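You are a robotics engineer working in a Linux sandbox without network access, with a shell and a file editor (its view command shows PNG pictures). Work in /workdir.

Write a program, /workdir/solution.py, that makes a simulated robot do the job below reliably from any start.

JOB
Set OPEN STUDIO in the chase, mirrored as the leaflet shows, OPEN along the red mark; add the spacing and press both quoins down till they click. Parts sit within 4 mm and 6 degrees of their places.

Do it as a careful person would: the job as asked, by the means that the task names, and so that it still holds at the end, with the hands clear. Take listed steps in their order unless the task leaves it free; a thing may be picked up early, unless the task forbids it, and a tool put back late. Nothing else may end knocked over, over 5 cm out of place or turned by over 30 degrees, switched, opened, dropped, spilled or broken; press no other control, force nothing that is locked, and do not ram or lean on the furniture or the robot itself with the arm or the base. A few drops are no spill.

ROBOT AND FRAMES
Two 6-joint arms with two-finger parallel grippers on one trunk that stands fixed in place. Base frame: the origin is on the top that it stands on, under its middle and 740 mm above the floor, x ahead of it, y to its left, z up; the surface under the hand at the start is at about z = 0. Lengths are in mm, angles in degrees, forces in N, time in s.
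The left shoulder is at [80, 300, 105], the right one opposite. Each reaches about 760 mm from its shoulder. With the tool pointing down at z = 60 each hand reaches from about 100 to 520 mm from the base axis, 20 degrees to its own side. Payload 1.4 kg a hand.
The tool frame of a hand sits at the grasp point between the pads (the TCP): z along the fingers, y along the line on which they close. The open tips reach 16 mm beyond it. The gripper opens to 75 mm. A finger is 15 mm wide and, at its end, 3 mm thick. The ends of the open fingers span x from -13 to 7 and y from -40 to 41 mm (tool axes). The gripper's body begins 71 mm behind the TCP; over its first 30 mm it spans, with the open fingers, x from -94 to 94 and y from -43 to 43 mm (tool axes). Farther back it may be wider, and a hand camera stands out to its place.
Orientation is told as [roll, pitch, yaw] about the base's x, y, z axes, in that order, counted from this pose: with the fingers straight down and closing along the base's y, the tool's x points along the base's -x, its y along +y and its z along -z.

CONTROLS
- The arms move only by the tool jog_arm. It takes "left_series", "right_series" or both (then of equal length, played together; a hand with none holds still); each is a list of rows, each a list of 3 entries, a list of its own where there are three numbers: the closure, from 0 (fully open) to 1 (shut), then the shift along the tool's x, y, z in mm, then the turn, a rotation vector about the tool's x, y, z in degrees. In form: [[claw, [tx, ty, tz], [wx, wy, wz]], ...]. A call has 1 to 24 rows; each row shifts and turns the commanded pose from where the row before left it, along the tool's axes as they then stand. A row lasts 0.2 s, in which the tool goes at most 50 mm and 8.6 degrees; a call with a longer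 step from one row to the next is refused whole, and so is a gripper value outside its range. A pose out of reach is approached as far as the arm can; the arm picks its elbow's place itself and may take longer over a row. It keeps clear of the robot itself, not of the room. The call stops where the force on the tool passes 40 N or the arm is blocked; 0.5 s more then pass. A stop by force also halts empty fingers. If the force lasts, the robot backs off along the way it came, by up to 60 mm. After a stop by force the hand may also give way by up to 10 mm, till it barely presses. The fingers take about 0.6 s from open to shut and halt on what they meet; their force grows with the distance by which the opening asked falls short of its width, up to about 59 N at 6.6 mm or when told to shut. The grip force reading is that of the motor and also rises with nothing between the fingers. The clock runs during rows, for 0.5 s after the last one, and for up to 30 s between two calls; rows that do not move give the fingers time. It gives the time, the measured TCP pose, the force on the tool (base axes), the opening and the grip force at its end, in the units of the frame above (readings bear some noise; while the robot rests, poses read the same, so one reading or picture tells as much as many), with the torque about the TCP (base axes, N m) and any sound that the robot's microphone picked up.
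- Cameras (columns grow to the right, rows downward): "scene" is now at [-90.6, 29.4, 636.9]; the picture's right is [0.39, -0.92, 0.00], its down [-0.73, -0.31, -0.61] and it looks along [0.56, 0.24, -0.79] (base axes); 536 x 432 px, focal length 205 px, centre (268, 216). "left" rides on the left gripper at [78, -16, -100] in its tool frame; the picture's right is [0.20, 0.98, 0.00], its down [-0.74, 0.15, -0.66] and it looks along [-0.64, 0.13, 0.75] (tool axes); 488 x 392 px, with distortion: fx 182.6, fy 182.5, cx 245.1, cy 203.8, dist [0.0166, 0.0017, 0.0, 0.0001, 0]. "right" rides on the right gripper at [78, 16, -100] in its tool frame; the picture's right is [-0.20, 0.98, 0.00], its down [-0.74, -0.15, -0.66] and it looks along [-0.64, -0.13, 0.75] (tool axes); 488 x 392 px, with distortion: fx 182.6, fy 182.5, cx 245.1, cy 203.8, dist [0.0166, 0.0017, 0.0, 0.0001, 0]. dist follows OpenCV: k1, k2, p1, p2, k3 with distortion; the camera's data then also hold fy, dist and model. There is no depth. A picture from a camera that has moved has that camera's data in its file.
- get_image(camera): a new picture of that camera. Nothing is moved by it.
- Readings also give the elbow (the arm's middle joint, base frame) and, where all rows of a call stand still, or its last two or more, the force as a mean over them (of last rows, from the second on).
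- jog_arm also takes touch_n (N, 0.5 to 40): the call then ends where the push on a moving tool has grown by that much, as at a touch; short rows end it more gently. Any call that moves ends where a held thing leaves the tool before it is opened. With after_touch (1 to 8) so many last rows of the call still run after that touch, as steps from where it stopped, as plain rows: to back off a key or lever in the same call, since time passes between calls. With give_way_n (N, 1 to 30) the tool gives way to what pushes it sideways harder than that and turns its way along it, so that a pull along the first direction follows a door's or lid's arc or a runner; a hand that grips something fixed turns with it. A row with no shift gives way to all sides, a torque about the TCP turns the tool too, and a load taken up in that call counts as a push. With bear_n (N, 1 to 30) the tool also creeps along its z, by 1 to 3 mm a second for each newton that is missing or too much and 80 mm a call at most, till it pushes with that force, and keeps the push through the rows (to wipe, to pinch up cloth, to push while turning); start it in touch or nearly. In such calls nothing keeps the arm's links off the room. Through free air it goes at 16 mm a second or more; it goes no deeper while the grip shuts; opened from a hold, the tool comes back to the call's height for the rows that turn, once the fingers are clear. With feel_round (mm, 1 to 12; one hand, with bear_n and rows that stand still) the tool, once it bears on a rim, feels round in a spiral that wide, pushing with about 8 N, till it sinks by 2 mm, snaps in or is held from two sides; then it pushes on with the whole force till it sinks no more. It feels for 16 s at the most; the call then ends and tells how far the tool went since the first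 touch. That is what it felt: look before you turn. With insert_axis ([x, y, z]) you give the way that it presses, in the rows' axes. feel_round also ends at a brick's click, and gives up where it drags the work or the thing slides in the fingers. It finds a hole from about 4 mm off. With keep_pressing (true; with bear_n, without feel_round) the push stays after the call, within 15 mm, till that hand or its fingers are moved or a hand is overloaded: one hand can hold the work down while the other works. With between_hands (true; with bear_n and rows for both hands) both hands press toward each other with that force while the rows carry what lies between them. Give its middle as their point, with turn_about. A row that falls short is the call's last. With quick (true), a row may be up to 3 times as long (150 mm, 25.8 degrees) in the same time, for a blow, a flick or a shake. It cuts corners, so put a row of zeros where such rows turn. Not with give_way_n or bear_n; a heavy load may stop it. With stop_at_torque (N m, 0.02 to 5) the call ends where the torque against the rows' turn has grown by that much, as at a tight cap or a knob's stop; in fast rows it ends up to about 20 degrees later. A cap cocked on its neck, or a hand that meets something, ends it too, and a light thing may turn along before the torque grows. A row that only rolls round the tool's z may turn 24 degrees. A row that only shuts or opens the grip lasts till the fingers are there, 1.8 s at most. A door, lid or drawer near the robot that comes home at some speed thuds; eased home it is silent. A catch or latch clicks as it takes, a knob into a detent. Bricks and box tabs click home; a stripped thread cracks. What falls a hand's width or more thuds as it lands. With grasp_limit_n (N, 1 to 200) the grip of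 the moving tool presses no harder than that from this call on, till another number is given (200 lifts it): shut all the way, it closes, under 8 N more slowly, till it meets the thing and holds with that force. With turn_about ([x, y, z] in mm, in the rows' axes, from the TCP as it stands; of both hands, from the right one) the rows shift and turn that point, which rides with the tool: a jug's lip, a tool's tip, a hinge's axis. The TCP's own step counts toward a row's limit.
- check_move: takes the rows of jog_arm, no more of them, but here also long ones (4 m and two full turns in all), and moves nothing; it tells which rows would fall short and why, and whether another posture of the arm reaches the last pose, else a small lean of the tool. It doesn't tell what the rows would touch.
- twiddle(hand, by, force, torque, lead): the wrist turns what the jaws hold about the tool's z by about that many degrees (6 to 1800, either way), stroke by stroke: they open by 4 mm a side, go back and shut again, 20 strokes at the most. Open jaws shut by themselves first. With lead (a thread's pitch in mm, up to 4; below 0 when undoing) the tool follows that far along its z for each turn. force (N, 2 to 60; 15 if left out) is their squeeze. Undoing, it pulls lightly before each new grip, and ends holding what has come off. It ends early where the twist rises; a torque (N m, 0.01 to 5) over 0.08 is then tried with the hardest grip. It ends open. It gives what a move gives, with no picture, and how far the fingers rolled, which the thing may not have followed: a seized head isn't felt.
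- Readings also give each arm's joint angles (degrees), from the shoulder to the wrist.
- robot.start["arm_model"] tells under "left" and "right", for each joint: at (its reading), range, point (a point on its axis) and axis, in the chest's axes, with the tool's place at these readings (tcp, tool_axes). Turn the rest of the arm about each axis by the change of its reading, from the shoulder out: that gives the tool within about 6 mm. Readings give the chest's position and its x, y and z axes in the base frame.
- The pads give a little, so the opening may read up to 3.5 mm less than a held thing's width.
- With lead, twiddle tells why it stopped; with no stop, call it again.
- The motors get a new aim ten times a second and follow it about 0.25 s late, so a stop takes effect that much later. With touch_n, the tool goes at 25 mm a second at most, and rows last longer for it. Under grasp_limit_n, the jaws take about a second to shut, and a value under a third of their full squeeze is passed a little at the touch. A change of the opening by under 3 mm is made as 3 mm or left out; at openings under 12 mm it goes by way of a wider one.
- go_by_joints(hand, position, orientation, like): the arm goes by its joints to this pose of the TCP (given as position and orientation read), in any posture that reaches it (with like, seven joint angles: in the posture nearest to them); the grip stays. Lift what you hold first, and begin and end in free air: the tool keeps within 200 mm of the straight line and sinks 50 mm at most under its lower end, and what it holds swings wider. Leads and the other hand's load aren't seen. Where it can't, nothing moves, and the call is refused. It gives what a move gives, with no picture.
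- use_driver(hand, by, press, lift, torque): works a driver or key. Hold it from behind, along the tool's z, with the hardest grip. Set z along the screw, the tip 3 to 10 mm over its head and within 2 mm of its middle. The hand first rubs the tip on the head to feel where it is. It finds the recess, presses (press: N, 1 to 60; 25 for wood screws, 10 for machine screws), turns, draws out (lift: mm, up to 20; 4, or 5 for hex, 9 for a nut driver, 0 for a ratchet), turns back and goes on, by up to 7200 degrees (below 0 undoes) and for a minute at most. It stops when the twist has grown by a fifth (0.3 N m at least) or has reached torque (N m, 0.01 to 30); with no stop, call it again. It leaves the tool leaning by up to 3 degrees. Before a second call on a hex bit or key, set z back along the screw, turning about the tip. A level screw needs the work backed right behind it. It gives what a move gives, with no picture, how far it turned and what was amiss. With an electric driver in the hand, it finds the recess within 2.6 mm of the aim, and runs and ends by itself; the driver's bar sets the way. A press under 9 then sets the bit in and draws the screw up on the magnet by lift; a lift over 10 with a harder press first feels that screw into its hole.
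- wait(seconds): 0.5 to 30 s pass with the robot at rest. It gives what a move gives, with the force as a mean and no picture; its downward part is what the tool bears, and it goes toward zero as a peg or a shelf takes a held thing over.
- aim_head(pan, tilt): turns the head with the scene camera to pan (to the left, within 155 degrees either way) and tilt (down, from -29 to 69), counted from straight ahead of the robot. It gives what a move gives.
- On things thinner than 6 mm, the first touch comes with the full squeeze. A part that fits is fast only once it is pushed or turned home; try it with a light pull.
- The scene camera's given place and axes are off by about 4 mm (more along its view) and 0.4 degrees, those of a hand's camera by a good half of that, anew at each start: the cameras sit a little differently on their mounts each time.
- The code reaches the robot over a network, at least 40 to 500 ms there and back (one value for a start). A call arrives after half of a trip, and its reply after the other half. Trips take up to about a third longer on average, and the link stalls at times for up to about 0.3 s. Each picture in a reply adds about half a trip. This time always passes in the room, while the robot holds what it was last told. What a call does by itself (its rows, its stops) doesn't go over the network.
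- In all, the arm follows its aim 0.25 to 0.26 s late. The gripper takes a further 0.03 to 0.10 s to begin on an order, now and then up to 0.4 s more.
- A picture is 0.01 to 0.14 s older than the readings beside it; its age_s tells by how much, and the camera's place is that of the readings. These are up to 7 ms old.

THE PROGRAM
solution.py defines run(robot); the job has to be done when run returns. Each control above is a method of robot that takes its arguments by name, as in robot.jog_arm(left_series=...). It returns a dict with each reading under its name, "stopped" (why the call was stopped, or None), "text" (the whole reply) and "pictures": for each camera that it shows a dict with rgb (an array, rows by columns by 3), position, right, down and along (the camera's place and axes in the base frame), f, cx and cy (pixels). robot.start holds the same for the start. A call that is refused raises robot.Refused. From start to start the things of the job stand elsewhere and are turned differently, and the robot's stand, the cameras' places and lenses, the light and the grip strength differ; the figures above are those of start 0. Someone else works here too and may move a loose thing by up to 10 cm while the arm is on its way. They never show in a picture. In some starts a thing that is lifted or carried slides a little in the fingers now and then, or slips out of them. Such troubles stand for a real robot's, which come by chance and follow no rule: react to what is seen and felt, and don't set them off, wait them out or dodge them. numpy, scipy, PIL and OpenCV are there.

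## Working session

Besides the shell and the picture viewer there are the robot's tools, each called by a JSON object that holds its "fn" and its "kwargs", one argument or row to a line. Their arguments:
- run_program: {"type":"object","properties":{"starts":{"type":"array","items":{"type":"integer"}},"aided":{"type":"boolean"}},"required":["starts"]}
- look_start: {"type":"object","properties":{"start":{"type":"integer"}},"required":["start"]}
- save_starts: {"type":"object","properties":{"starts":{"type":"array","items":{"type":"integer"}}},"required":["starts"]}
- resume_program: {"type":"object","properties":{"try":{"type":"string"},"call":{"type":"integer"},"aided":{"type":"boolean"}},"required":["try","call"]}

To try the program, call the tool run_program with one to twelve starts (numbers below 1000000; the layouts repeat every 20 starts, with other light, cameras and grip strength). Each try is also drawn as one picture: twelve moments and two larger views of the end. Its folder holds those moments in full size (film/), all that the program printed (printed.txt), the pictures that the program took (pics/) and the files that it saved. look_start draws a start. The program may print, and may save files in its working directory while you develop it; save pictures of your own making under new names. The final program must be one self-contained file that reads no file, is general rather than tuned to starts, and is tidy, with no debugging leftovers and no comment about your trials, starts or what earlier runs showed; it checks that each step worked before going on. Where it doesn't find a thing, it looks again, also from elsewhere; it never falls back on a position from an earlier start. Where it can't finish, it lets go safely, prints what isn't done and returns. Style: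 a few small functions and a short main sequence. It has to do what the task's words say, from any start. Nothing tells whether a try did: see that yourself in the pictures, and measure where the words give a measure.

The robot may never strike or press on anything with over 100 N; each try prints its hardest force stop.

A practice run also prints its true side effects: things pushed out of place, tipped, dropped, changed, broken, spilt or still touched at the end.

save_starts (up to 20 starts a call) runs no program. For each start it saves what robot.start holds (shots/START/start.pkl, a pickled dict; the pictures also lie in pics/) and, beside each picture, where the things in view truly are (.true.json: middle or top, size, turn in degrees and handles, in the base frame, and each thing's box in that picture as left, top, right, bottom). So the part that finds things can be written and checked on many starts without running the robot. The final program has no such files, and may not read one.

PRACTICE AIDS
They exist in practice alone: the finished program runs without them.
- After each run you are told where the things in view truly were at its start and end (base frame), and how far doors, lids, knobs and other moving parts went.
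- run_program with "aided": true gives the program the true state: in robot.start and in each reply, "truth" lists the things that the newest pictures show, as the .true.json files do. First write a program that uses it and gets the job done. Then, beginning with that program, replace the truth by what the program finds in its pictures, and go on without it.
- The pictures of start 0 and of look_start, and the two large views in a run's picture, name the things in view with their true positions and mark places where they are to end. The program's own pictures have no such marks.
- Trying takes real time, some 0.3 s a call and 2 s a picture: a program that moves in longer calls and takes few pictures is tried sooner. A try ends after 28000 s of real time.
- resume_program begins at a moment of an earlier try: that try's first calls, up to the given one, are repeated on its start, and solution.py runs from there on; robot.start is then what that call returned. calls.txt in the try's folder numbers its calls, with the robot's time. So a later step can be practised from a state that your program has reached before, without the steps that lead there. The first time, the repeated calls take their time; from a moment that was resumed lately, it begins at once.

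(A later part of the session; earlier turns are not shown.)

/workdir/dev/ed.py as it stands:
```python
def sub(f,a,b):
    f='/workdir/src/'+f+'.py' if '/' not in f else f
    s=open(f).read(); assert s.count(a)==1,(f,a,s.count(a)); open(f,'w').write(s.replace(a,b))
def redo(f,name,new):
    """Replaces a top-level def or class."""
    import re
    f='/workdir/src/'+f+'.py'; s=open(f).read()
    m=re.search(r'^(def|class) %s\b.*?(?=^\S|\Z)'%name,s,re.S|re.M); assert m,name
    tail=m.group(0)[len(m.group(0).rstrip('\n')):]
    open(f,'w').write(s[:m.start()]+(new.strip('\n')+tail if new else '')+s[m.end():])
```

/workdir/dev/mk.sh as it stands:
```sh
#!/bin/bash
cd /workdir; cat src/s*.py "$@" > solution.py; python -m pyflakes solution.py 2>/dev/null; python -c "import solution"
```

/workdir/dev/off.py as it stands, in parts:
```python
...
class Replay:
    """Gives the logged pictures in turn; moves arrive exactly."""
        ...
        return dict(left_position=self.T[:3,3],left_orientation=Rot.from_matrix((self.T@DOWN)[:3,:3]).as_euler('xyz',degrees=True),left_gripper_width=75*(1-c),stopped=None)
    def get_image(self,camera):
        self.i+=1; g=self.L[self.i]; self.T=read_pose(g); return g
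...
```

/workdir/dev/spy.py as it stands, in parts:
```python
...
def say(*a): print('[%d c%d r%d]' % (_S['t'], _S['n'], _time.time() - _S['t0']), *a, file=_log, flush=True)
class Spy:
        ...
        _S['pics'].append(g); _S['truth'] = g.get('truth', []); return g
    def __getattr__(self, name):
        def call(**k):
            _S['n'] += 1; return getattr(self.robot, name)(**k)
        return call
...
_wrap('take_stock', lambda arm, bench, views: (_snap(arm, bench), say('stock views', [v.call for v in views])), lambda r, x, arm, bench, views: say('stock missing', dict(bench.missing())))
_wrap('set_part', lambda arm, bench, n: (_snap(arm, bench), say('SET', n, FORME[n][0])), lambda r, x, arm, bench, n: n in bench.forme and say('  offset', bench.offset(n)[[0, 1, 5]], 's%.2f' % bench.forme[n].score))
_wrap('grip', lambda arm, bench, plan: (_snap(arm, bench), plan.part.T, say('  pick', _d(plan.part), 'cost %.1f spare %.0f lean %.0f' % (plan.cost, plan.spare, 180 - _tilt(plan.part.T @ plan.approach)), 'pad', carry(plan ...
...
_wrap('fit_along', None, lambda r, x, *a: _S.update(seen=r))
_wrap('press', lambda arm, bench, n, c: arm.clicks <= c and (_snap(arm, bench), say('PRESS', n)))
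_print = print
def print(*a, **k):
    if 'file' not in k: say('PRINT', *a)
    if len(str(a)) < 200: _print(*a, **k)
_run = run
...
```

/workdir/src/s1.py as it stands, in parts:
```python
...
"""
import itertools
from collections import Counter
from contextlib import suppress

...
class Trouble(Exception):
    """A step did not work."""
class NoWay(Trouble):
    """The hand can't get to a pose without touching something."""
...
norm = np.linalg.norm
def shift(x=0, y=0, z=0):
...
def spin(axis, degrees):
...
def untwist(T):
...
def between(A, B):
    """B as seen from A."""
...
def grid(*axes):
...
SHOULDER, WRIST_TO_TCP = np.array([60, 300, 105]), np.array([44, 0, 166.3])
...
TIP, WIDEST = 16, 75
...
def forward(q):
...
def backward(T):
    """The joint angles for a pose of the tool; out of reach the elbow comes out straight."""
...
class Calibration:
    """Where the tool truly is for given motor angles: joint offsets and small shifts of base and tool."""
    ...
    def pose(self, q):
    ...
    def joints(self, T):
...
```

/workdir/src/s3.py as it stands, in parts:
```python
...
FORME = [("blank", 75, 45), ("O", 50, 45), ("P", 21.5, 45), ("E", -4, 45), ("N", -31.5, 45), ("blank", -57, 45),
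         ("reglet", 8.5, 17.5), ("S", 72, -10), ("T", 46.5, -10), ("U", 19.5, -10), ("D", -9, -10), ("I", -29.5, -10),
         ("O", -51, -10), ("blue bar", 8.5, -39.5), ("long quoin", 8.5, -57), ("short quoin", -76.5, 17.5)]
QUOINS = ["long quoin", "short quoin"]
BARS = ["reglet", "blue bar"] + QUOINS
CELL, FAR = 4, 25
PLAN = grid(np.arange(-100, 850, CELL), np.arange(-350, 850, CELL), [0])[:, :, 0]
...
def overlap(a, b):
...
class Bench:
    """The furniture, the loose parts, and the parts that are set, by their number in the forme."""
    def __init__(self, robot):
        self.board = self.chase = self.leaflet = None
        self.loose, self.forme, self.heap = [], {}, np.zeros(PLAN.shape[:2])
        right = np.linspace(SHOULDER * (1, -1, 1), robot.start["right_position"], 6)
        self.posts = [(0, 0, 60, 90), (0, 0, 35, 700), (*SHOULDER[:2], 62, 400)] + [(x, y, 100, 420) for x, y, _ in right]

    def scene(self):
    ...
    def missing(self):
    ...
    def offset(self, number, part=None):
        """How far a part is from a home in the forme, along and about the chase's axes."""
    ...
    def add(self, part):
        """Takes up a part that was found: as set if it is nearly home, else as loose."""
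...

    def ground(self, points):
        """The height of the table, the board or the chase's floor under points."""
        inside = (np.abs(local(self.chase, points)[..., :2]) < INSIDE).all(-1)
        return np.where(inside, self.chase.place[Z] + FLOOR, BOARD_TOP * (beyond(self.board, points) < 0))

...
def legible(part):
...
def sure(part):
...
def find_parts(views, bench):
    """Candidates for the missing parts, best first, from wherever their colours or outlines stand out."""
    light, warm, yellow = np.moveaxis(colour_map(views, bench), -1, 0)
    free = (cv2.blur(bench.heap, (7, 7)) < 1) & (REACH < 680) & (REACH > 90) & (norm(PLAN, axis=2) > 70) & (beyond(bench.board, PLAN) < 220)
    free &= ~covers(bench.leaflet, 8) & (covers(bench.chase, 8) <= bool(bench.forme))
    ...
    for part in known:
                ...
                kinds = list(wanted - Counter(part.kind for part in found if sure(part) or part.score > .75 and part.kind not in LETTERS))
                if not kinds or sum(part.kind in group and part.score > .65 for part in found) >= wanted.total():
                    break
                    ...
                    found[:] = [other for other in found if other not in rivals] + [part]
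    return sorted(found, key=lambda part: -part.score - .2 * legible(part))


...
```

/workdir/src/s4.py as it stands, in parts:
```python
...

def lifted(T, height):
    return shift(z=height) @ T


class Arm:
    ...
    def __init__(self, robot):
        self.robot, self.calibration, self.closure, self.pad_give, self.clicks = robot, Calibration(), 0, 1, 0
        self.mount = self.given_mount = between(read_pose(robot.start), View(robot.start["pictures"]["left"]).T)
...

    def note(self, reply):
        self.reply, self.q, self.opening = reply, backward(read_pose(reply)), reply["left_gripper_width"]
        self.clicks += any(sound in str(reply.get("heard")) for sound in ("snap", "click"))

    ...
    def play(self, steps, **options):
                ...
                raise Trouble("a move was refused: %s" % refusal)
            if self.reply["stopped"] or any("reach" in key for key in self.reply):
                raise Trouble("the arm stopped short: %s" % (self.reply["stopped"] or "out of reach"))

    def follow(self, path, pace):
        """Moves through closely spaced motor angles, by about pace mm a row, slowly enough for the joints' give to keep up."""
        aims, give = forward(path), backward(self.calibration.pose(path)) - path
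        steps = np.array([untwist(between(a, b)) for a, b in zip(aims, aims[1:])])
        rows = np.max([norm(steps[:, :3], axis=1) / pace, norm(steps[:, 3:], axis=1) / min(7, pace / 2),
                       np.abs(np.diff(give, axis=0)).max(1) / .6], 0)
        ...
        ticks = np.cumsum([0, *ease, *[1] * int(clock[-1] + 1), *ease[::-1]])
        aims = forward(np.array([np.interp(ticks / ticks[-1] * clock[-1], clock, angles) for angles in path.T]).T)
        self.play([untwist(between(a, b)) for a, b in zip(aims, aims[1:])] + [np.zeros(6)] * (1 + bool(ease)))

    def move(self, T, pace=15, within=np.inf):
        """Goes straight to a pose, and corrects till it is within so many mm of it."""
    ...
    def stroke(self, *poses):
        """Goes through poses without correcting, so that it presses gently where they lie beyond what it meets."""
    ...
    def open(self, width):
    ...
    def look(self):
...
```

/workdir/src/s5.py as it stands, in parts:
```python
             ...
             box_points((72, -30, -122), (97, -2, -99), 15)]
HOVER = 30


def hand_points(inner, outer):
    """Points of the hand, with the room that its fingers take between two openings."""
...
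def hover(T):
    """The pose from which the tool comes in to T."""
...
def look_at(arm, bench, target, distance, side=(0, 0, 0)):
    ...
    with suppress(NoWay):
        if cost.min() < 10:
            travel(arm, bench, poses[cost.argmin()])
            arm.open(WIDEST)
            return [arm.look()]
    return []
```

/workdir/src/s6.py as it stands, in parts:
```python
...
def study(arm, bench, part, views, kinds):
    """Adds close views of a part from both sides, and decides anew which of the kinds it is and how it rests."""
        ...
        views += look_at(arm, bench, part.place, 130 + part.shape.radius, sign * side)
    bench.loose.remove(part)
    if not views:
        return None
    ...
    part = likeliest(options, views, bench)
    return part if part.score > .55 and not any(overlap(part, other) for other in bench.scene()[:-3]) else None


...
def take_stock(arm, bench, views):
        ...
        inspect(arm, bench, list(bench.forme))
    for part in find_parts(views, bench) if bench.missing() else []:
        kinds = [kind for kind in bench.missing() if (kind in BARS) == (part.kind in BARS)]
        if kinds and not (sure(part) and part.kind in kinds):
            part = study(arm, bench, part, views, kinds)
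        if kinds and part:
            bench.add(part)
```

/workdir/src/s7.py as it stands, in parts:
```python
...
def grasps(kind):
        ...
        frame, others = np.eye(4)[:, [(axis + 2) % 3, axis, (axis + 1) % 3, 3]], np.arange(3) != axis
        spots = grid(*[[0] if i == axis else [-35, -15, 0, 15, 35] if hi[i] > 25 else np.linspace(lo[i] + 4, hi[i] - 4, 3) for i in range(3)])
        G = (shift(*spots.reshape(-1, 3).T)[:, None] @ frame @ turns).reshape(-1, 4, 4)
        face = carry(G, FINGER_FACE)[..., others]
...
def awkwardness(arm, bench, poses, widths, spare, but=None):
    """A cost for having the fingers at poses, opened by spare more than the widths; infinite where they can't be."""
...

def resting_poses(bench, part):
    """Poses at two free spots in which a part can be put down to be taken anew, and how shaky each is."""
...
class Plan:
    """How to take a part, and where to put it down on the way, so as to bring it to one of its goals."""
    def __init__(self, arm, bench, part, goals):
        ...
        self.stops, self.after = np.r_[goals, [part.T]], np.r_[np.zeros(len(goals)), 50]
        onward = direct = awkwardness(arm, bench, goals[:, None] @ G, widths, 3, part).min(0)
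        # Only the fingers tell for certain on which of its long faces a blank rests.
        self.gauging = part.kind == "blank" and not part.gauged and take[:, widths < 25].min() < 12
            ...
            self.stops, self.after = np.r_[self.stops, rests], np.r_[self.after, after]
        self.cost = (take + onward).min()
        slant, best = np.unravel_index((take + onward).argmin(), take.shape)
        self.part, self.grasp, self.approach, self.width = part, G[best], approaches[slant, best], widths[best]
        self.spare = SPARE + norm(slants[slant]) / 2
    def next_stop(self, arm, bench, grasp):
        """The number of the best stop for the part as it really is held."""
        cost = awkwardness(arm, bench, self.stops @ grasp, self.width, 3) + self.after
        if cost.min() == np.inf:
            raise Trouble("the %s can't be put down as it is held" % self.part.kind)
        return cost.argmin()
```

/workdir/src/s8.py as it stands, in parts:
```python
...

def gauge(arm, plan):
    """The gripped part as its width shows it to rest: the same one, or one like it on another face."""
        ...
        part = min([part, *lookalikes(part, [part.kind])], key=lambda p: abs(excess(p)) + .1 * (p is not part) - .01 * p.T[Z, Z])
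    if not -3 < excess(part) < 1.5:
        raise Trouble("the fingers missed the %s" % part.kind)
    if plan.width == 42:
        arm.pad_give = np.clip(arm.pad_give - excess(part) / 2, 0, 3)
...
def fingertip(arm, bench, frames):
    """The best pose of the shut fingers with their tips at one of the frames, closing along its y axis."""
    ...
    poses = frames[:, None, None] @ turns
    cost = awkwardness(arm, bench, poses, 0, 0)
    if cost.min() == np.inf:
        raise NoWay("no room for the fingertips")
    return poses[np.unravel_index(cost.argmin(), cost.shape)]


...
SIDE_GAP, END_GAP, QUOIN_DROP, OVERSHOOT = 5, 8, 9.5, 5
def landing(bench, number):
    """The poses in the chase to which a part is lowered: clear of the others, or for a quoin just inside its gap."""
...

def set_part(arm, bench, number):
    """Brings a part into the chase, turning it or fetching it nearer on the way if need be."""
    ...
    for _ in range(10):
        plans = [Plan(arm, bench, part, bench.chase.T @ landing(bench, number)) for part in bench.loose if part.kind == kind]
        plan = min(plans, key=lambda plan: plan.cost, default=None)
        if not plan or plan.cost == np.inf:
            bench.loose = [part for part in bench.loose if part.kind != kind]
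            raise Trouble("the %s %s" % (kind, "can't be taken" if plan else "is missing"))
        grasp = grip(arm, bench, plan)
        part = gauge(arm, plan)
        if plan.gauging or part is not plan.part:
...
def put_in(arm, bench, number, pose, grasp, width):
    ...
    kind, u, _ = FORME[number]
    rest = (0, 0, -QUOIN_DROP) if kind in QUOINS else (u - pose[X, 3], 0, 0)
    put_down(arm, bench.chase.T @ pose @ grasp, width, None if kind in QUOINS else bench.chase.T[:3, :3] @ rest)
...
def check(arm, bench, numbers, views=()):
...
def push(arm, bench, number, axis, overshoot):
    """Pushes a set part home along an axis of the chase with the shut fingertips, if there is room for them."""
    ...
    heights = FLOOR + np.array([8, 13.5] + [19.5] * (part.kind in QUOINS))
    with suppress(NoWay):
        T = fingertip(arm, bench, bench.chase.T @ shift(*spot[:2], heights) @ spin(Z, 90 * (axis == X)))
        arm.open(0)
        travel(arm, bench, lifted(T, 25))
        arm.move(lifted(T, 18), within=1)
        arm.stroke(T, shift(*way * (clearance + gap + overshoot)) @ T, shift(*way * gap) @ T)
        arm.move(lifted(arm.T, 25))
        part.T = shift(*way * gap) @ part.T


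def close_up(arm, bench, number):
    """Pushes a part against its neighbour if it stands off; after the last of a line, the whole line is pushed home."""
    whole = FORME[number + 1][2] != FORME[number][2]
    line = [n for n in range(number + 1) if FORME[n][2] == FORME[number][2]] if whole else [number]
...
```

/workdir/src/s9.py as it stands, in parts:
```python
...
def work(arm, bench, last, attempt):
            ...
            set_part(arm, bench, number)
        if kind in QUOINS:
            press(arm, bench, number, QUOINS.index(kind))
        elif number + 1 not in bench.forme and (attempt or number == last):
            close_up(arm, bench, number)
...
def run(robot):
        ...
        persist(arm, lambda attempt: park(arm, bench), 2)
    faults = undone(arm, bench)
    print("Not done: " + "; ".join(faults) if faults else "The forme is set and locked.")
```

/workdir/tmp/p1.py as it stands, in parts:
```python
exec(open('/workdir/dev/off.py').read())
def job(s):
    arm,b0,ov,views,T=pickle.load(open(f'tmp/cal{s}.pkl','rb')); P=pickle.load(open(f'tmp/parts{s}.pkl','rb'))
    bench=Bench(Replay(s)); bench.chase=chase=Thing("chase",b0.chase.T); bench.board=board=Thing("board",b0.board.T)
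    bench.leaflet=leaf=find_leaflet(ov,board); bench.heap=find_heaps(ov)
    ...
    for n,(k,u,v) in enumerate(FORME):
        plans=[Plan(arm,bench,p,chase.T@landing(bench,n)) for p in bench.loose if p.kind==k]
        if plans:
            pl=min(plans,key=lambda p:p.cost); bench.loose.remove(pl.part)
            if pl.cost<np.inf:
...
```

```bash
cd /workdir; cat > tmp/e.py <<'E'
exec(open('/workdir/dev/ed.py').read())
sub('s1','import itertools\n','import itertools\nimport re\n')
sub('s3','(*SHOULDER[:2], 62, 400)','(*SHOULDER[:2], 50, 400)')
sub('s4','''            if self.reply["stopped"] or any("reach" in key for key in self.reply):
                raise Trouble("the arm stopped short: %s" % (self.reply["stopped"] or "out of reach"))
''','''            if self.reply["stopped"]:
                raise Trouble("the arm was stopped: %s" % self.reply["stopped"])
            if any("out of reach" in key for key in self.reply):
                raise NoWay("the arm fell short")

    def allows(self, path, skip=0):
        """Whether the robot, which keeps the hand off its own body, would let it go through up to 24 sets of motor angles."""
        rows = [[self.closure, step[:3].tolist(), step[3:].tolist()] for step in steps_through(np.r_[[self.q], path])]
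        short = self.robot.check_move(left_series=rows).get("left hand would fall short", "")
        return all(int(row) <= skip for row in re.findall(r"\\d+", short.split("(")[0]))
''')
sub('s4','''def lifted(T, height):''','''def steps_through(path):
    """The steps of the tool from one set of motor angles to the next."""
    aims = forward(path)
    return np.array([untwist(between(a, b)) for a, b in zip(aims, aims[1:])])


def lifted(T, height):''')
sub('s4','''        aims, give = forward(path), backward(self.calibration.pose(path)) - path
        steps = np.array([untwist(between(a, b)) for a, b in zip(aims, aims[1:])])
''','''        steps, give = steps_through(path), backward(self.calibration.pose(path)) - path
''')
sub('s4','''        aims = forward(np.array([np.interp(ticks / ticks[-1] * clock[-1], clock, angles) for angles in path.T]).T)
        self.play([untwist(between(a, b)) for a, b in zip(aims, aims[1:])] + [np.zeros(6)] * (1 + bool(ease)))
''','''        path = np.array([np.interp(ticks / ticks[-1] * clock[-1], clock, angles) for angles in path.T]).T
        self.play([*steps_through(path)] + [np.zeros(6)] * (1 + bool(ease)))
''')
sub('s5','HOVER = 30\n','HOVER, HIGH = 30, [(15, 85, 78, 0), (25, 62, 72, 0), (-2, 95, 82, 0), (5, 70, 80, 0)]\n')
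redo('s5','travel','''
def admits(arm, T):
    """Whether the robot would let the hand come in to a pose, with a little to spare toward its own body."""
    inward = [(post - T[:2, 3]) * 5 / norm(post - T[:2, 3]) for post in (SHOULDER[:2], 0)]
    end = arm.calibration.joints(np.array([hover(T), T, shift(*inward[0]) @ T, shift(*inward[1]) @ T]))
    stops = [arm.q, *[np.r_[max(q[0], -55), HIGH[0], q[5]] for q in (arm.q, end[0])], end[0]]
    return arm.allows(np.concatenate([np.linspace(a, b, 7)[1:] for a, b in zip(stops, stops[1:])] + [end[1:]]), 17)


def cheapest(arm, poses, cost):
    """The index of the cheapest pose that the robot admits."""
    for i in np.argsort(cost, axis=None)[:80]:
        index = np.unravel_index(i, cost.shape)
        if cost[index] < np.inf and admits(arm, poses[index]):
            return index
    raise NoWay("no room for the hand")


def travel(arm, bench, T, load=np.zeros((0, 3))):
    """Goes to a pose over everything; load holds the points of a part in the hand."""
    a, b, points = arm.q, arm.calibration.joints(T), np.r_[hand_points(0, arm.opening), load]
    over = [[np.r_[max(q[0], least), posture, q[5]] for q in (a, b)] for least in (-180, -55) for posture in HIGH]
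    best, route = -np.inf, None
    for stops in [[]] + [[(a + b) / 2 - (0, rise, 0, 0, 0, 0)] for rise in (4, 8)] + [[(c + d) / 2] for c, d in over] + over:
        stops = [a, *stops, b]
        path = np.concatenate([np.linspace(c, d, 32) for c, d in zip(stops, stops[1:])])
        poses = arm.calibration.pose(path)
        room, tip = bench.room(poses, points), poses[:, :3, 3]
        wanted = np.min([room[i] - 2 + .1 * norm(tip - tip[i], axis=1) for i in (0, -1)], 0)
        margin = (room - np.minimum(wanted, FAR - 3)).min()
        if margin > best and room.min() > min(room[0], room[-1], 5) - 2 and arm.allows(path[3::4]):
            best, route = margin, path
        if best >= 0:
            break
    if route is None:
        raise NoWay("no clear way")
    arm.follow(route, 30 if len(load) else 40)
''')
sub('s5','''        if cost.min() < 10:
            travel(arm, bench, poses[cost.argmin()])
            arm.open(WIDEST)
            return [arm.look()]
''','''        for T in poses[[i for i in np.argsort(cost)[:12:3] if cost[i] < 10]]:
            travel(arm, bench, T)
''')
sub('s5','''    with suppress(NoWay):
        for T in poses[[i for i in np.argsort(cost)[:12:3] if cost[i] < 10]]:
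            travel(arm, bench, T)
''','''    for T in poses[[i for i in np.argsort(cost)[:12:3] if cost[i] < 10]]:
        with suppress(NoWay):
            travel(arm, bench, T)
            arm.open(WIDEST)
            return [arm.look()]
''')
sub('s7','''        spots = grid(*[[0] if i == axis else [-35, -15, 0, 15, 35] if hi[i] > 25 else np.linspace(lo[i] + 4, hi[i] - 4, 3) for i in range(3)])
''','''        spots = [[-35, -15, 0, 15, 35] if b > 25 else [*np.linspace(a + 4, b - 4, 3)] + [b - 2] * (kind in QUOINS) for a, b in zip(lo, hi)]
        spots = grid(*[[0] if i == axis else spots[i] for i in range(3)])
''')
sub('s7','''        onward = direct = awkwardness(arm, bench, goals[:, None] @ G, widths, 3, part).min(0)
''','''        onward = direct = vetted(arm, goals[:, None] @ G, awkwardness(arm, bench, goals[:, None] @ G, widths, 3, part), poor).min(0)
''')
sub('s7','''        self.cost = (take + onward).min()
        slant, best = np.unravel_index((take + onward).argmin(), take.shape)
''','''        slant, best = cheapest(arm, part.T @ approaches, take + onward)
        self.cost = take[slant, best] + onward[best]
''')
sub('s7','''        cost = awkwardness(arm, bench, self.stops @ grasp, self.width, 3) + self.after
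        if cost.min() == np.inf:
            raise Trouble("the %s can't be put down as it is held" % self.part.kind)
        return cost.argmin()''','''        poses = self.stops @ grasp
        return cheapest(arm, poses, awkwardness(arm, bench, poses, self.width, 3) + self.after)[0]''')
sub('s7','''def resting_poses(''','''def vetted(arm, poses, cost, handicap):
    """The costs of poses; of those close to the arm's base only the best few stay, and only if the robot admits them."""
    close = (norm(poses[..., :2, 3] - SHOULDER[:2], axis=-1) < 230) & (cost < np.inf)
    for rank, i in enumerate(np.flatnonzero(close)[np.argsort((cost + handicap)[close])]):
        if rank > 30 or not admits(arm, poses.reshape(-1, 4, 4)[i]):
            cost.flat[i] = np.inf
    return cost


def resting_poses(''')
sub('s8','''    cost = awkwardness(arm, bench, poses, 0, 0)
    if cost.min() == np.inf:
        raise NoWay("no room for the fingertips")
    return poses[np.unravel_index(cost.argmin(), cost.shape)]
''','''    return poses[cheapest(arm, poses, awkwardness(arm, bench, poses, 0, 0))]
''')
sub('s8','''    with suppress(NoWay):
        T = fingertip(arm, bench, bench.chase.T @ shift(*spot[:2], heights) @ spin(Z, 90 * (axis == X)))
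        arm.open(0)
        travel(arm, bench, lifted(T, 25))
        arm.move(lifted(T, 18), within=1)
        arm.stroke(T, shift(*way * (clearance + gap + overshoot)) @ T, shift(*way * gap) @ T)
        arm.move(lifted(arm.T, 25))
        part.T = shift(*way * gap) @ part.T
''','''    try:
        T = fingertip(arm, bench, bench.chase.T @ shift(*spot[:2], heights) @ spin(Z, 90 * (axis == X)))
    except NoWay:
        return
    arm.open(0)
    travel(arm, bench, lifted(T, 25))
    arm.move(lifted(T, 18), within=1)
    with suppress(NoWay):
        arm.stroke(T, shift(*way * (clearance + gap + overshoot)) @ T, shift(*way * gap) @ T)
    arm.move(lifted(arm.T, 25))
    part.T = shift(*way * gap) @ part.T
''')
sub('s8','''        plans = [Plan(arm, bench, part, bench.chase.T @ landing(bench, number)) for part in bench.loose if part.kind == kind]
        plan = min(plans, key=lambda plan: plan.cost, default=None)
        if not plan or plan.cost == np.inf:
            bench.loose = [part for part in bench.loose if part.kind != kind]
            raise Trouble("the %s %s" % (kind, "can't be taken" if plan else "is missing"))
''','''        plan = best_plan(arm, bench, number)
''')
sub('s8','''def set_part(arm''','''def best_plan(arm, bench, number):
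    """The easiest way to fetch a part for a place in the forme; parts that can't be taken are left to be found anew."""
    kind, plans = FORME[number][0], []
    parts = [part for part in bench.loose if part.kind == kind]
    for part in parts:
        with suppress(NoWay):
            plans.append(Plan(arm, bench, part, bench.chase.T @ landing(bench, number)))
    if not plans:
        for part in parts:
            bench.forget(part)
        raise Trouble("the %s %s" % (kind, "can't be taken" if parts else "is missing"))
    return min(plans, key=lambda plan: plan.cost)


def set_part(arm''')
sub('s3','''    def ground(self, points):''','''    def forget(self, part):
        """Gives up a loose part that was not as it seemed; what is found at its place later is trusted less."""
        self.loose.remove(part)
        self.letdowns.append(part.place)

    def trust(self, part):
        return part.score + .2 * legible(part) - .12 * sum(norm(part.place - place) < 20 for place in self.letdowns)

    def ground(self, points):''')
sub('s3','self.loose, self.forme, self.heap = [], {}, np.zeros(PLAN.shape[:2])','self.loose, self.forme, self.letdowns, self.heap = [], {}, [], np.zeros(PLAN.shape[:2])')
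sub('s3','return sorted(found, key=lambda part: -part.score - .2 * legible(part))','return sorted(found, key=bench.trust, reverse=True)')
sub('s3','sum(part.kind in group and part.score > .65 for part in found) >= wanted.total()','sum(part.kind in group and min(part.score, bench.trust(part)) > .7 for part in found) >= wanted.total()')
sub('s6','''        bench.loose.remove(part)
    return part in bench.loose''','''        bench.forget(part)
    return part in bench.loose''')
sub('s6','''    for part in find_parts(views, bench) if bench.missing() else []:
        kinds = [kind for kind in bench.missing() if (kind in BARS) == (part.kind in BARS)]
        if kinds and not (sure(part) and part.kind in kinds):
            part = study(arm, bench, part, views, kinds)
        if kinds and part:
            bench.add(part)
''','''    weak = []
    for part in find_parts(views, bench) if bench.missing() else []:
        kinds = [kind for kind in bench.missing() if (kind in BARS) == (part.kind in BARS)]
        if not (sure(part) and part.kind in kinds):
            part = kinds and study(arm, bench, part, views, kinds)
        if part:
            (bench.add if bench.trust(part) > .66 else weak.append)(part)
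    for part in sorted(weak, key=bench.trust, reverse=True):
        if part.kind in bench.missing() and not any(overlap(part, other) for other in bench.scene()[:-3]):
            bench.add(part)
''')
sub('s6','return part if part.score > .55 and','return part if part.score > .52 and')
sub('s8','''    if not -3 < excess(part) < 1.5:
''','''    if not -3 < excess(part) < 1.5:
        bench.letdowns.append(part.place)
''')
sub('s8','def gauge(arm, plan):','def gauge(arm, bench, plan):')
sub('s8','part = gauge(arm, plan)','part = gauge(arm, bench, plan)')
sub('/workdir/dev/off.py','''    def get_image(self,camera):''','''    def check_move(self,**k): return {}
    def get_image(self,camera):''')
s=open('/workdir/tmp/p1.py').read()
s=s.replace("bench=Bench(Replay(s));","bench=Bench(Replay(s)); arm.robot=Replay(s); arm.closure=0;").replace("""        plans=[Plan(arm,bench,p,chase.T@landing(bench,n)) for p in bench.loose if p.kind==k]
        if plans:
            pl=min(plans,key=lambda p:p.cost); bench.loose.remove(pl.part)""","""        try: pl=best_plan(arm,bench,n)
        except Trouble as e: pl=None; o+=' (%s)'%e
        if pl:
            bench.loose.remove(pl.part)""")
open('/workdir/tmp/p1.py','w').write(s)
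E
python tmp/e.py; dev/mk.sh dev/spy.py; python tmp/p1.py 9 5
```

```text
5:  blank 0.2R O 0.9 P 15.3R E 0.6 N 1.8 blank 0.9R reglet 2.7 S 2.9 T 1.7 U 1.5 D 2.4 I 8.4R O 1.5 blue 2.8 long 1.6 short 24.7R 21s
9:  blank 0.2R O 0.9 P 3.7s10 E 5.3s10 N 3.6s10 blank 0.8R reglet 2.9 S 2.4 T 6.6R U 3.4s10 D 6.7R I 8.6R O 1.9 blue 2.8 long 1.7 short 22.2R 26s
```

```bash
cd /workdir; cat > tmp/e.py <<'E'
exec(open('/workdir/dev/ed.py').read())
sub('s4','self.pad_give, self.clicks = robot, Calibration(), 0, 1, 0','self.pad_give, self.clicked = robot, Calibration(), 0, 1, False')
sub('s4','self.clicks += any(','self.clicked |= any(')
sub('s3','''self.loose, self.forme, self.letdowns, self.heap = [], {}, [], np.zeros(PLAN.shape[:2])''','''self.loose, self.forme, self.locked, self.letdowns, self.heap = [], {}, set(), [], np.zeros(PLAN.shape[:2])''')
redo('s8','press','''
def press(arm, bench, number):
    """Presses a quoin down by its ribs till it has clicked."""
    along = QUOINS.index(FORME[number][0])
    for spot in (0, 15, -15):
        if abs(bench.offset(number)[along]) > 2.5 and not arm.clicked:
            push(arm, bench, number, along, 1)
        quoin = bench.forme[number]
        T = fingertip(arm, bench, quoin.T @ shift(spot, 0, np.array([quoin.shape.half[Z] + 10])) @ spin(Z, np.array([0, 90])))
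        arm.open(0)
        travel(arm, bench, lifted(T, 20))
        arm.move(T, 8, within=1)
        arm.stroke(lifted(T, -8))
        arm.play([np.zeros(6)] * 24, bear_n=30)
        arm.move(lifted(T, 30), within=5)
        if arm.clicked:
            return bench.locked.add(number)
        check(arm, bench, [number])
    raise Trouble("the %s does not click" % quoin.kind)
''')
sub('s8','''    rest = (0, 0, -QUOIN_DROP)''','''    arm.clicked = False
    rest = (0, 0, -QUOIN_DROP)''')
sub('s9','''        if kind in QUOINS:
            press(arm, bench, number, QUOINS.index(kind))
        elif number + 1 not in bench.forme and (attempt or number == last):''','''        if kind in QUOINS and number not in bench.locked:
            press(arm, bench, number)
        if kind not in QUOINS and number + 1 not in bench.forme and (attempt or number == last):''')
redo('s9','undone','''
def undone(bench):
    for number, (kind, _, _) in enumerate(FORME):
        if number not in bench.forme or norm(bench.offset(number)[:3]) > 4 or norm(bench.offset(number)[3:]) > 6:
            yield "the %s is not in its place" % kind
        elif kind in QUOINS and number not in bench.locked:
            yield "the %s has not clicked" % kind
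''')
sub('s9','faults = undone(arm, bench)','faults = list(undone(bench))')
sub('/workdir/dev/spy.py',"lambda arm, bench, n, c: arm.clicks <= c and (_snap","lambda arm, bench, n: (_snap")
sub('/workdir/dev/spy.py',"""    def __getattr__(self, name):""","""    def check_move(self, **k):
        _S['n'] += 1; r = self.robot.check_move(**k)
        if 'left hand would fall short' in r: _S['short'] = _S.get('short', 0) + 1
        return r
    def __getattr__(self, name):""")
sub('/workdir/dev/spy.py',"say('SET', n, FORME[n][0])","say('SET', n, FORME[n][0], 'refusals', _S.get('short', 0))")
sub('/workdir/dev/spy.py',"if len(str(a)) < 200: _print(*a, **k)","_print(*a, **k)")
E
python tmp/e.py; dev/mk.sh dev/spy.py
```

```text
(no output)
```

{"fn": "run_program", "kwargs": {
  "starts": [9,19,2,0],
  "aided": true
}}

```text
start 9: the program ran to its end; ended at 1874 s after 2061 calls; force stops 0; side effects: none; picture: runs/019_start9/film.png
truly, at the start (base frame, mm): type chase middle [272.0, 274.0, 17.0], turned 47.0 degrees; blank spacing block middle [358.0, 432.0, 9.0], turned 170.0 degrees; letter o block middle [410.0, 47.0, 21.0], turned 158.0 degrees; letter p block middle [564.0, 355.0, 21.0], turned 78.0 degrees; letter e block middle [390.0, 359.0, 21.0], turned -135.0 degrees; letter n block middle [187.0, -128.0, 17.0], turned 4.0 degrees; blank spacing block middle [465.0, 355.0, 18.0], turned -6.0 degrees; letter s block middle [516.0, 404.0, 21.0], turned -20.0 degrees; letter t block middle [299.0, -54.0, 21.0], turned 133.0 degrees; letter u block middle [523.0, 306.0, 21.0], turned -85.0 degrees; letter d block middle [464.0, 455.0, 21.0], turned -169.0 degrees; letter i block middle [601.0, 281.0, 21.0], turned 97.0 degrees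; letter o block middle [436.0, 405.0, 21.0], turned -135.0 degrees; pale wooden reglet middle [151.0, -48.0, 18.0], turned 34.0 degrees; blue furniture bar middle [180.0, 47.0, 18.0], turned -135.0 degrees; long quoin middle [149.0, 77.0, 20.0], turned -135.0 degrees
truly, at the end (base frame, mm): type chase middle [270.0, 277.0, 17.0], turned 48.0 degrees; blank spacing block middle [288.0, 363.0, 22.0], turned -132.0 degrees; letter o block middle [243.0, 233.0, 25.0], turned -132.0 degrees; letter p block middle [252.0, 324.0, 25.0], turned 48.0 degrees; letter e block middle [235.0, 305.0, 25.0], turned 48.0 degrees; letter n block middle [216.0, 285.0, 25.0], turned 48.0 degrees; blank spacing block middle [199.0, 266.0, 22.0], turned 48.0 degrees; letter s block middle [326.0, 324.0, 25.0], turned 48.0 degrees; letter t block middle [309.0, 305.0, 25.0], turned 48.0 degrees; letter u block middle [290.0, 285.0, 25.0], turned 48.0 degrees; letter d block middle [271.0, 264.0, 25.0], turned 48.0 degrees; letter i block middle [257.0, 249.0, 25.0], turned -132.0 degrees; letter o block middle [271.0, 345.0, 25.0], turned -132.0 degrees; pale wooden reglet middle [263.0, 296.0, 22.0], turned -132.0 degrees; blue furniture bar middle [305.0, 257.0, 22.0], turned 48.0 degrees; long quoin middle [318.0, 245.0, 24.0], turned 48.0 degrees
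Setback: the arm was stopped: stopped in row 9 (left hand): the held thing left the tool; the commanded pose is now the measured one
Setback: the chase is not where it was
Setback: the chase is not where it was
Setback: the arm fell short
Setback: no clear way
Setback: no clear way
The forme is set and locked.

start 19: the program ran to its end; ended at 1752 s after 1842 calls; force stops 0; side effects: none; picture: runs/019_start19/film.png
truly, at the start (base frame, mm): type chase middle [261.0, 280.0, 16.0], turned -44.0 degrees; blank spacing block middle [487.0, 354.0, 18.0], turned -135.0 degrees; letter o block middle [356.0, 12.0, 21.0], turned 164.0 degrees; letter p block middle [614.0, 386.0, 19.0], turned 114.0 degrees; letter e block middle [390.0, 359.0, 21.0], turned -135.0 degrees; letter n block middle [188.0, -74.0, 21.0], turned 11.0 degrees; blank spacing block middle [362.0, 452.0, 9.0], turned -122.0 degrees; letter s block middle [441.0, 308.0, 21.0], turned -135.0 degrees; letter t block middle [252.0, -19.0, 21.0], turned -135.0 degrees; letter u block middle [414.0, 199.0, 21.0], turned -96.0 degrees; letter d block middle [310.0, 423.0, 12.0], turned -141.0 degrees; letter i block middle [528.0, 312.0, 21.0], turned -96.0 degrees; letter o block middle [555.0, 453.0, 18.0], turned 8.0 degrees; pale wooden reglet middle [262.0, -69.0, 18.0], turned 45.0 degrees; blue furniture bar middle [180.0, 47.0, 18.0], turned -135.0 degrees; long quoin middle [149.0, 77.0, 20.0], turned -135.0 degrees
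truly, at the end (base frame, mm): type chase middle [261.0, 282.0, 16.0], turned -44.0 degrees; blank spacing block middle [251.0, 354.0, 16.0], turned 136.0 degrees; letter o block middle [327.0, 280.0, 28.0], turned 136.0 degrees; letter p block middle [307.0, 300.0, 25.0], turned -44.0 degrees; letter e block middle [288.0, 318.0, 23.0], turned -44.0 degrees; letter n block middle [269.0, 337.0, 21.0], turned 136.0 degrees; blank spacing block middle [345.0, 262.0, 27.0], turned 136.0 degrees; letter s block middle [305.0, 225.0, 30.0], turned 136.0 degrees; letter t block middle [287.0, 243.0, 28.0], turned -44.0 degrees; letter u block middle [267.0, 262.0, 25.0], turned -44.0 degrees; letter d block middle [247.0, 282.0, 23.0], turned -44.0 degrees; letter i block middle [232.0, 296.0, 21.0], turned 136.0 degrees; letter o block middle [216.0, 311.0, 20.0], turned -44.0 degrees; pale wooden reglet middle [279.0, 289.0, 22.0], turned -44.0 degrees; blue furniture bar middle [239.0, 248.0, 22.0], turned -44.0 degrees; long quoin middle [226.0, 235.0, 24.0], turned -44.0 degrees
Setback: no room for the hand
Setback: the I is missing
Setback: the arm fell short
Setback: the arm fell short
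Setback: the arm fell short
The forme is set and locked.

start 2: the program ran to its end; ended at 1093 s after 712 calls; force stops 0; side effects: none; picture: runs/019_start2/film.png
truly, at the start (base frame, mm): type chase middle [332.0, 205.0, 17.0], turned -135.0 degrees; blank spacing block middle [331.0, 444.0, 9.0], turned -79.0 degrees; letter o block middle [549.0, 231.0, 21.0], turned 30.0 degrees; letter p block middle [598.0, 369.0, 21.0], turned 41.0 degrees; letter e block middle [390.0, 390.0, 21.0], turned -47.0 degrees; letter n block middle [206.0, -65.0, 21.0], turned -135.0 degrees; blank spacing block middle [451.0, 437.0, 18.0], turned -146.0 degrees; letter s block middle [441.0, 308.0, 21.0], turned -135.0 degrees; letter t block middle [238.0, -22.0, 21.0], turned -120.0 degrees; letter u block middle [668.0, 315.0, 21.0], turned 13.0 degrees; letter i block middle [553.0, 363.0, 21.0], turned -137.0 degrees; letter o block middle [480.0, 350.0, 21.0], turned -131.0 degrees; pale wooden reglet middle [151.0, -114.0, 6.0], turned 148.0 degrees; blue furniture bar middle [180.0, 47.0, 18.0], turned -135.0 degrees; long quoin middle [176.0, 98.0, 17.0], turned -125.0 degrees; short quoin middle [138.0, 166.0, 13.0], turned 88.0 degrees
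truly, at the end (base frame, mm): type chase middle [332.0, 205.0, 17.0], turned -135.0 degrees; blank spacing block middle [331.0, 444.0, 9.0], turned -79.0 degrees; letter o block middle [549.0, 230.0, 21.0], turned 30.0 degrees; letter p block middle [344.0, 162.0, 25.0], turned -135.0 degrees; letter e block middle [362.0, 180.0, 25.0], turned -135.0 degrees; letter n block middle [380.0, 201.0, 25.0], turned 45.0 degrees; blank spacing block middle [307.0, 124.0, 22.0], turned -135.0 degrees; letter s block middle [493.0, 243.0, 21.0], turned -135.0 degrees; letter t block middle [238.0, -22.0, 21.0], turned -120.0 degrees; letter u block middle [668.0, 315.0, 21.0], turned 13.0 degrees; letter d block middle [565.0, 459.0, 14.0], turned -125.0 degrees; letter i block middle [553.0, 363.0, 21.0], turned -137.0 degrees; letter o block middle [323.0, 142.0, 25.0], turned -135.0 degrees; pale wooden reglet middle [151.0, -114.0, 6.0], turned 148.0 degrees; blue furniture bar middle [180.0, 47.0, 18.0], turned -135.0 degrees; long quoin middle [176.0, 98.0, 17.0], turned -125.0 degrees
Setback: the blank can't be taken
Setback: the blank can't be taken
Setback: the blank can't be taken
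Setback: the blank is missing
Setback: the blank can't be taken
Setback: no clear way
Setback: no clear way
Not done: the blank is not in its place; the O is not in its place; the P is not in its place; the E is not in its place; the N is not in its place; the blank is not in its place; the reglet is not in its place; the S is not in its place; the T is not in its place; the U is not in its place; the D is not in its place; the I is not in its place; the O is not in its place; the blue bar is not in its place; the long quoin is not in its place; the short quoin is not in its place

start 0: the program ran to its end; ended at 1515 s after 867 calls; force stops 0; side effects: none; picture: runs/019_start0/film.png
truly, at the start (base frame, mm): type chase middle [297.0, 209.0, 17.0], turned -134.0 degrees; blank spacing block middle [329.0, 400.0, 9.0], turned 88.0 degrees; letter o block middle [394.0, 97.0, 21.0], turned 67.0 degrees; letter p block middle [628.0, 394.0, 14.0], turned 37.0 degrees; letter e block middle [390.0, 359.0, 21.0], turned -135.0 degrees; letter n block middle [228.0, -40.0, 21.0], turned 83.0 degrees; blank spacing block middle [339.0, 476.0, 9.0], turned 39.0 degrees; letter s block middle [470.0, 343.0, 21.0], turned 164.0 degrees; letter t block middle [335.0, 69.0, 21.0], turned 87.0 degrees; letter u block middle [526.0, 307.0, 21.0], turned 90.0 degrees; letter i block middle [650.0, 266.0, 19.0], turned -137.0 degrees; letter o block middle [412.0, 414.0, 21.0], turned 63.0 degrees; pale wooden reglet middle [209.0, 17.0, 18.0], turned -135.0 degrees; blue furniture bar middle [180.0, 47.0, 18.0], turned -135.0 degrees; long quoin middle [149.0, 77.0, 20.0], turned -135.0 degrees; short quoin middle [107.0, 79.0, 17.0], turned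 -46.0 degrees
truly, at the end (base frame, mm): type chase middle [297.0, 208.0, 17.0], turned -134.0 degrees; blank spacing block middle [278.0, 123.0, 22.0], turned 46.0 degrees; letter o block middle [295.0, 141.0, 25.0], turned -134.0 degrees; letter p block middle [353.0, 201.0, 25.0], turned -134.0 degrees; letter e block middle [335.0, 183.0, 25.0], turned -134.0 degrees; letter n block middle [316.0, 163.0, 25.0], turned -134.0 degrees; blank spacing block middle [369.0, 219.0, 22.0], turned 46.0 degrees; letter s block middle [470.0, 343.0, 21.0], turned 164.0 degrees; letter t block middle [335.0, 69.0, 21.0], turned 87.0 degrees; letter u block middle [526.0, 307.0, 21.0], turned 90.0 degrees; letter d block middle [524.0, 443.0, 21.0], turned 85.0 degrees; letter i block middle [650.0, 266.0, 19.0], turned -136.0 degrees; letter o block middle [411.0, 414.0, 21.0], turned 63.0 degrees; pale wooden reglet middle [209.0, 17.0, 18.0], turned -135.0 degrees; blue furniture bar middle [180.0, 47.0, 18.0], turned -135.0 degrees; long quoin middle [149.0, 77.0, 20.0], turned -135.0 degrees
Setback: the P is missing
Setback: no room for the hand
Setback: the N is not where it was put
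Setback: the N is missing
Setback: the N is missing
Setback: the N is missing
Setback: the N is missing
Not done: the N is not in its place; the reglet is not in its place; the S is not in its place; the T is not in its place; the U is not in its place; the D is not in its place; the I is not in its place; the O is not in its place; the blue bar is not in its place; the long quoin is not in its place; the short quoin is not in its place
```

```bash
cd /workdir; cut -c1-230 runs/019_start9/log.txt | grep -v "move calls" | awk 'NR<=12 || /PRINT|NOT|!|stock|study|cand|FINAL|PRESS|short|chase/' | head -90
```

```text
[66 c58 r55] stock views [5, 8, 11, 14, 17, 20, 23, 26, 29, 32, 40, 43, 46, 49, 52, 55, 58]
[66 c58 r102] candidates O 0.90; T 0.87; N 0.85; U 0.84; S 0.84; I 0.83; E 0.82; O 0.81; D 0.81; P 0.77; blue bar 0.89; reglet 0.87; blank 0.84; blank 0.84; short quoin 0.79; long quoin 0.79
[105 c65 r130]   study blue bar [177.5  49.1  18.1] y45 t0 s0.89 -> blue bar [178.1  49.2  18.3] y45 t0 s0.89
[119 c77 r145]   study reglet [149.5 -46.1  18.1] y34 t0 s0.87 -> reglet [149.8 -46.4  18.3] y34 t0 s0.88
[134 c85 r156]   study blank [463.9 357.3  18. ] y-6 t0 s0.84 -> blank [464.2 358.2  18.1] y-6 t0 s0.78
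[145 c94 r164]   study blank [357.6 434.4   9. ] y171 t0 s0.84 -> blank [357.3 435.3   9. ] y170 t0 s0.74
[156 c102 r174]   study short quoin [115.  169.1   7.9] y67 t90 s0.79 -> short quoin [114.9 169.2   8.2] y67 t90 s0.87
[170 c108 r186]   study long quoin [147.4  79.2  19.5] y45 t0 s0.79 -> long quoin [148.1  79.6  19.6] y45 t0 s0.87
[170 c108 r186] stock missing {}
[170 c108 r189] feet [  0.6   0.4   0.7  -3.4   1.5  -1.3 -10.    4.3  -3.9   0.2  -1.    0.    0.9  -0.8  -5.    0.1  -0.2   0. ] chase [270.1 276.6   9.1] y47 t0 s0.71
[170 c108 r189] SET 0 blank refusals 0
[170 c172 r200]   pick blank [357.3 435.3   9. ] y170 t0 s0.74 cost 0.2 spare 12 lean 0 pad [0. 0. 0.]
[365 c491 r363]    ! stopped in row 9 (left hand): the held thing left the tool; the commanded pose is now the measured one {'stopped in row 9 (left hand)': 'the held thing left the tool; the commanded pose is now the measured one
[365 c491 r363] PRINT Setback: the arm was stopped: stopped in row 9 (left hand): the held thing left the tool; the commanded pose is now the measured one
[408 c527 r395] stock views [497, 500, 503, 506, 509, 512, 515, 518, 521, 524, 527]
[414 c530 r401]     chase [-2.1  0.2  0.   0.   0.  -0.2] [268.2 275.4   9.2] y47.2 t0.2
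[414 c530 r406] candidates E 0.51
[434 c539 r419]   study E [349.4 298.8  25.4] y136 t0 s0.51 -> E [351.4 300.8  30.9] y137 t23 s0.81
[434 c539 r419] stock missing {}
[462 c589 r443]     chase [ 2.9 -0.7  0.  -0.  -0.   0.1] [270.6 277.    9.3] y47.4 t0.2
[676 c850 r632]     chase [ 1.9  1.6  0.  -0.  -0.  -0. ] [269.5 278.8   9.5] y47.4 t0.2
[769 c980 r730]     chase [ 2.1 -1.4 -0.  -0.  -0.   0.1] [272.5 277.9   9.4] y47.6 t0.2
[806 c1009 r757]     chase [-0.9  1.9  1.7 -3.  -0.1 -0.3] [270.5 278.4  11.1] y47.3 t2.8
[868 c1059 r803]     chase [-3.7 -1.2 -0.1  0.  -0.   0.7] [268.6 275.1  11.1] y48.1 t2.8
[886 c1075 r820] PRINT Setback: the chase is not where it was
[929 c1112 r850] stock views [1082, 1085, 1088, 1091, 1094, 1097, 1100, 1103, 1106, 1109, 1112]
[929 c1112 r850]     chase [ 2.4  1.5 -0.7 -2.9  0.9 -0.7] [269.2 277.9  10.4] y47.4 t5.8
[933 c1115 r855] stock missing {}
[1214 c1461 r1112]     chase [-2.3  1.5  0.1 -0.  -0.   0.3] [267.1 278.6  10.2] y47.8 t5.8
[1311 c1542 r1187]     chase [ 2.4  1.2  0.2 -0.  -0.   0.1] [267.7 280.6  10.2] y47.6 t5.8
[1349 c1591 r1221] PRINT Setback: the chase is not where it was
[1391 c1628 r1248] stock views [1598, 1601, 1604, 1607, 1610, 1613, 1616, 1619, 1622, 1625, 1628]
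[1395 c1631 r1252] stock missing {}
[1417 c1648 r1269]     chase [-0.5  2.4  0.2 -0.  -0.1  0.7] [265.1 280.1  10.2] y48.2 t5.8
[1497 c1708 r1338] PRESS 14
[1529 c1729 r1359]    ! None {'heard': 'snap'}
[1533 c1731 r1362] SET 15 short quoin refusals 0
[1533 c1734 r1371]   pick short quoin [114.7 168.9   8.5] y68 t91 s0.87 cost 23.8 spare 12 lean 40 pad [0. 4. 0.]
[1551 c1741 r1378]    ! None {'left hand out of reach, approached as far as the arm can': "row 6 (row 6: the arm would meet the robot's body; short by 4.0 mm and 0.0 degrees)"}
[1551 c1741 r1378] PRINT Setback: the arm fell short
[1556 c1744 r1380]    ! None {'left hand out of reach, approached as far as the arm can': "row 1 (row 1: the arm would meet the robot's body; short by 7.0 mm and 3.0 degrees)"}
[1597 c1780 r1406] stock views [1748, 1751, 1754, 1757, 1762, 1765, 1768, 1771, 1774, 1777, 1780]
[1597 c1780 r1406]     chase [ 1.5 -2.6  0.5  3.7 -0.1 -0. ] [267.8 280.7  10.9] y48.1 t2.2
[1601 c1783 r1410] candidates short quoin 0.84
[1610 c1790 r1415]    ! None {'left hand out of reach, approached as far as the arm can': "row 7 (row 7: the arm would meet the robot's body; short by 2.0 mm and 6.0 degrees)"}
[1613 c1793 r1420]   study short quoin [114.3 168.9   8.1] y67 t90 s0.84 -> short quoin [114.2 168.9   8.2] y67 t90 s0.88
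[1613 c1793 r1420] stock missing {}
[1613 c1793 r1420] SET 15 short quoin refusals 0
[1613 c1822 r1431]   pick short quoin [114.2 168.9   8.2] y67 t90 s0.88 cost 26.3 spare 12 lean 10 pad [-15.   4.   0.]
[1666 c1862 r1469]   pick short quoin [368. 522.   8.] y-40 t90 s0.00 cost 20.4 spare 12 lean 40 pad [15.  6.  0.]
[1730 c1914 r1514]   study short quoin [368.  522.   42.5] y180 t90 s0.00 -> short quoin [367.8 522.4  42.4] y121 t90 s0.85
[1730 c1921 r1522]   pick short quoin [367.8 522.4  42.4] y121 t90 s0.85 cost 11.1 spare 12 lean 50 pad [15.   0.   6.1]
[1775 c1958 r1555]   pick short quoin [368.  522.   10.5] y-40 t0 s0.00 cost 3.2 spare 12 lean 10 pad [15.   0.   8.1]
[1812 c1988 r1583] PRESS 15
[1850 c2010 r1617]    ! None {'heard': 'snap'}
[1859 c2035 r1626] PRINT Setback: no clear way
[1867 c2059 r1633] PRINT Setback: no clear way
[1874 c2061 r1635] PRINT The forme is set and locked.
```

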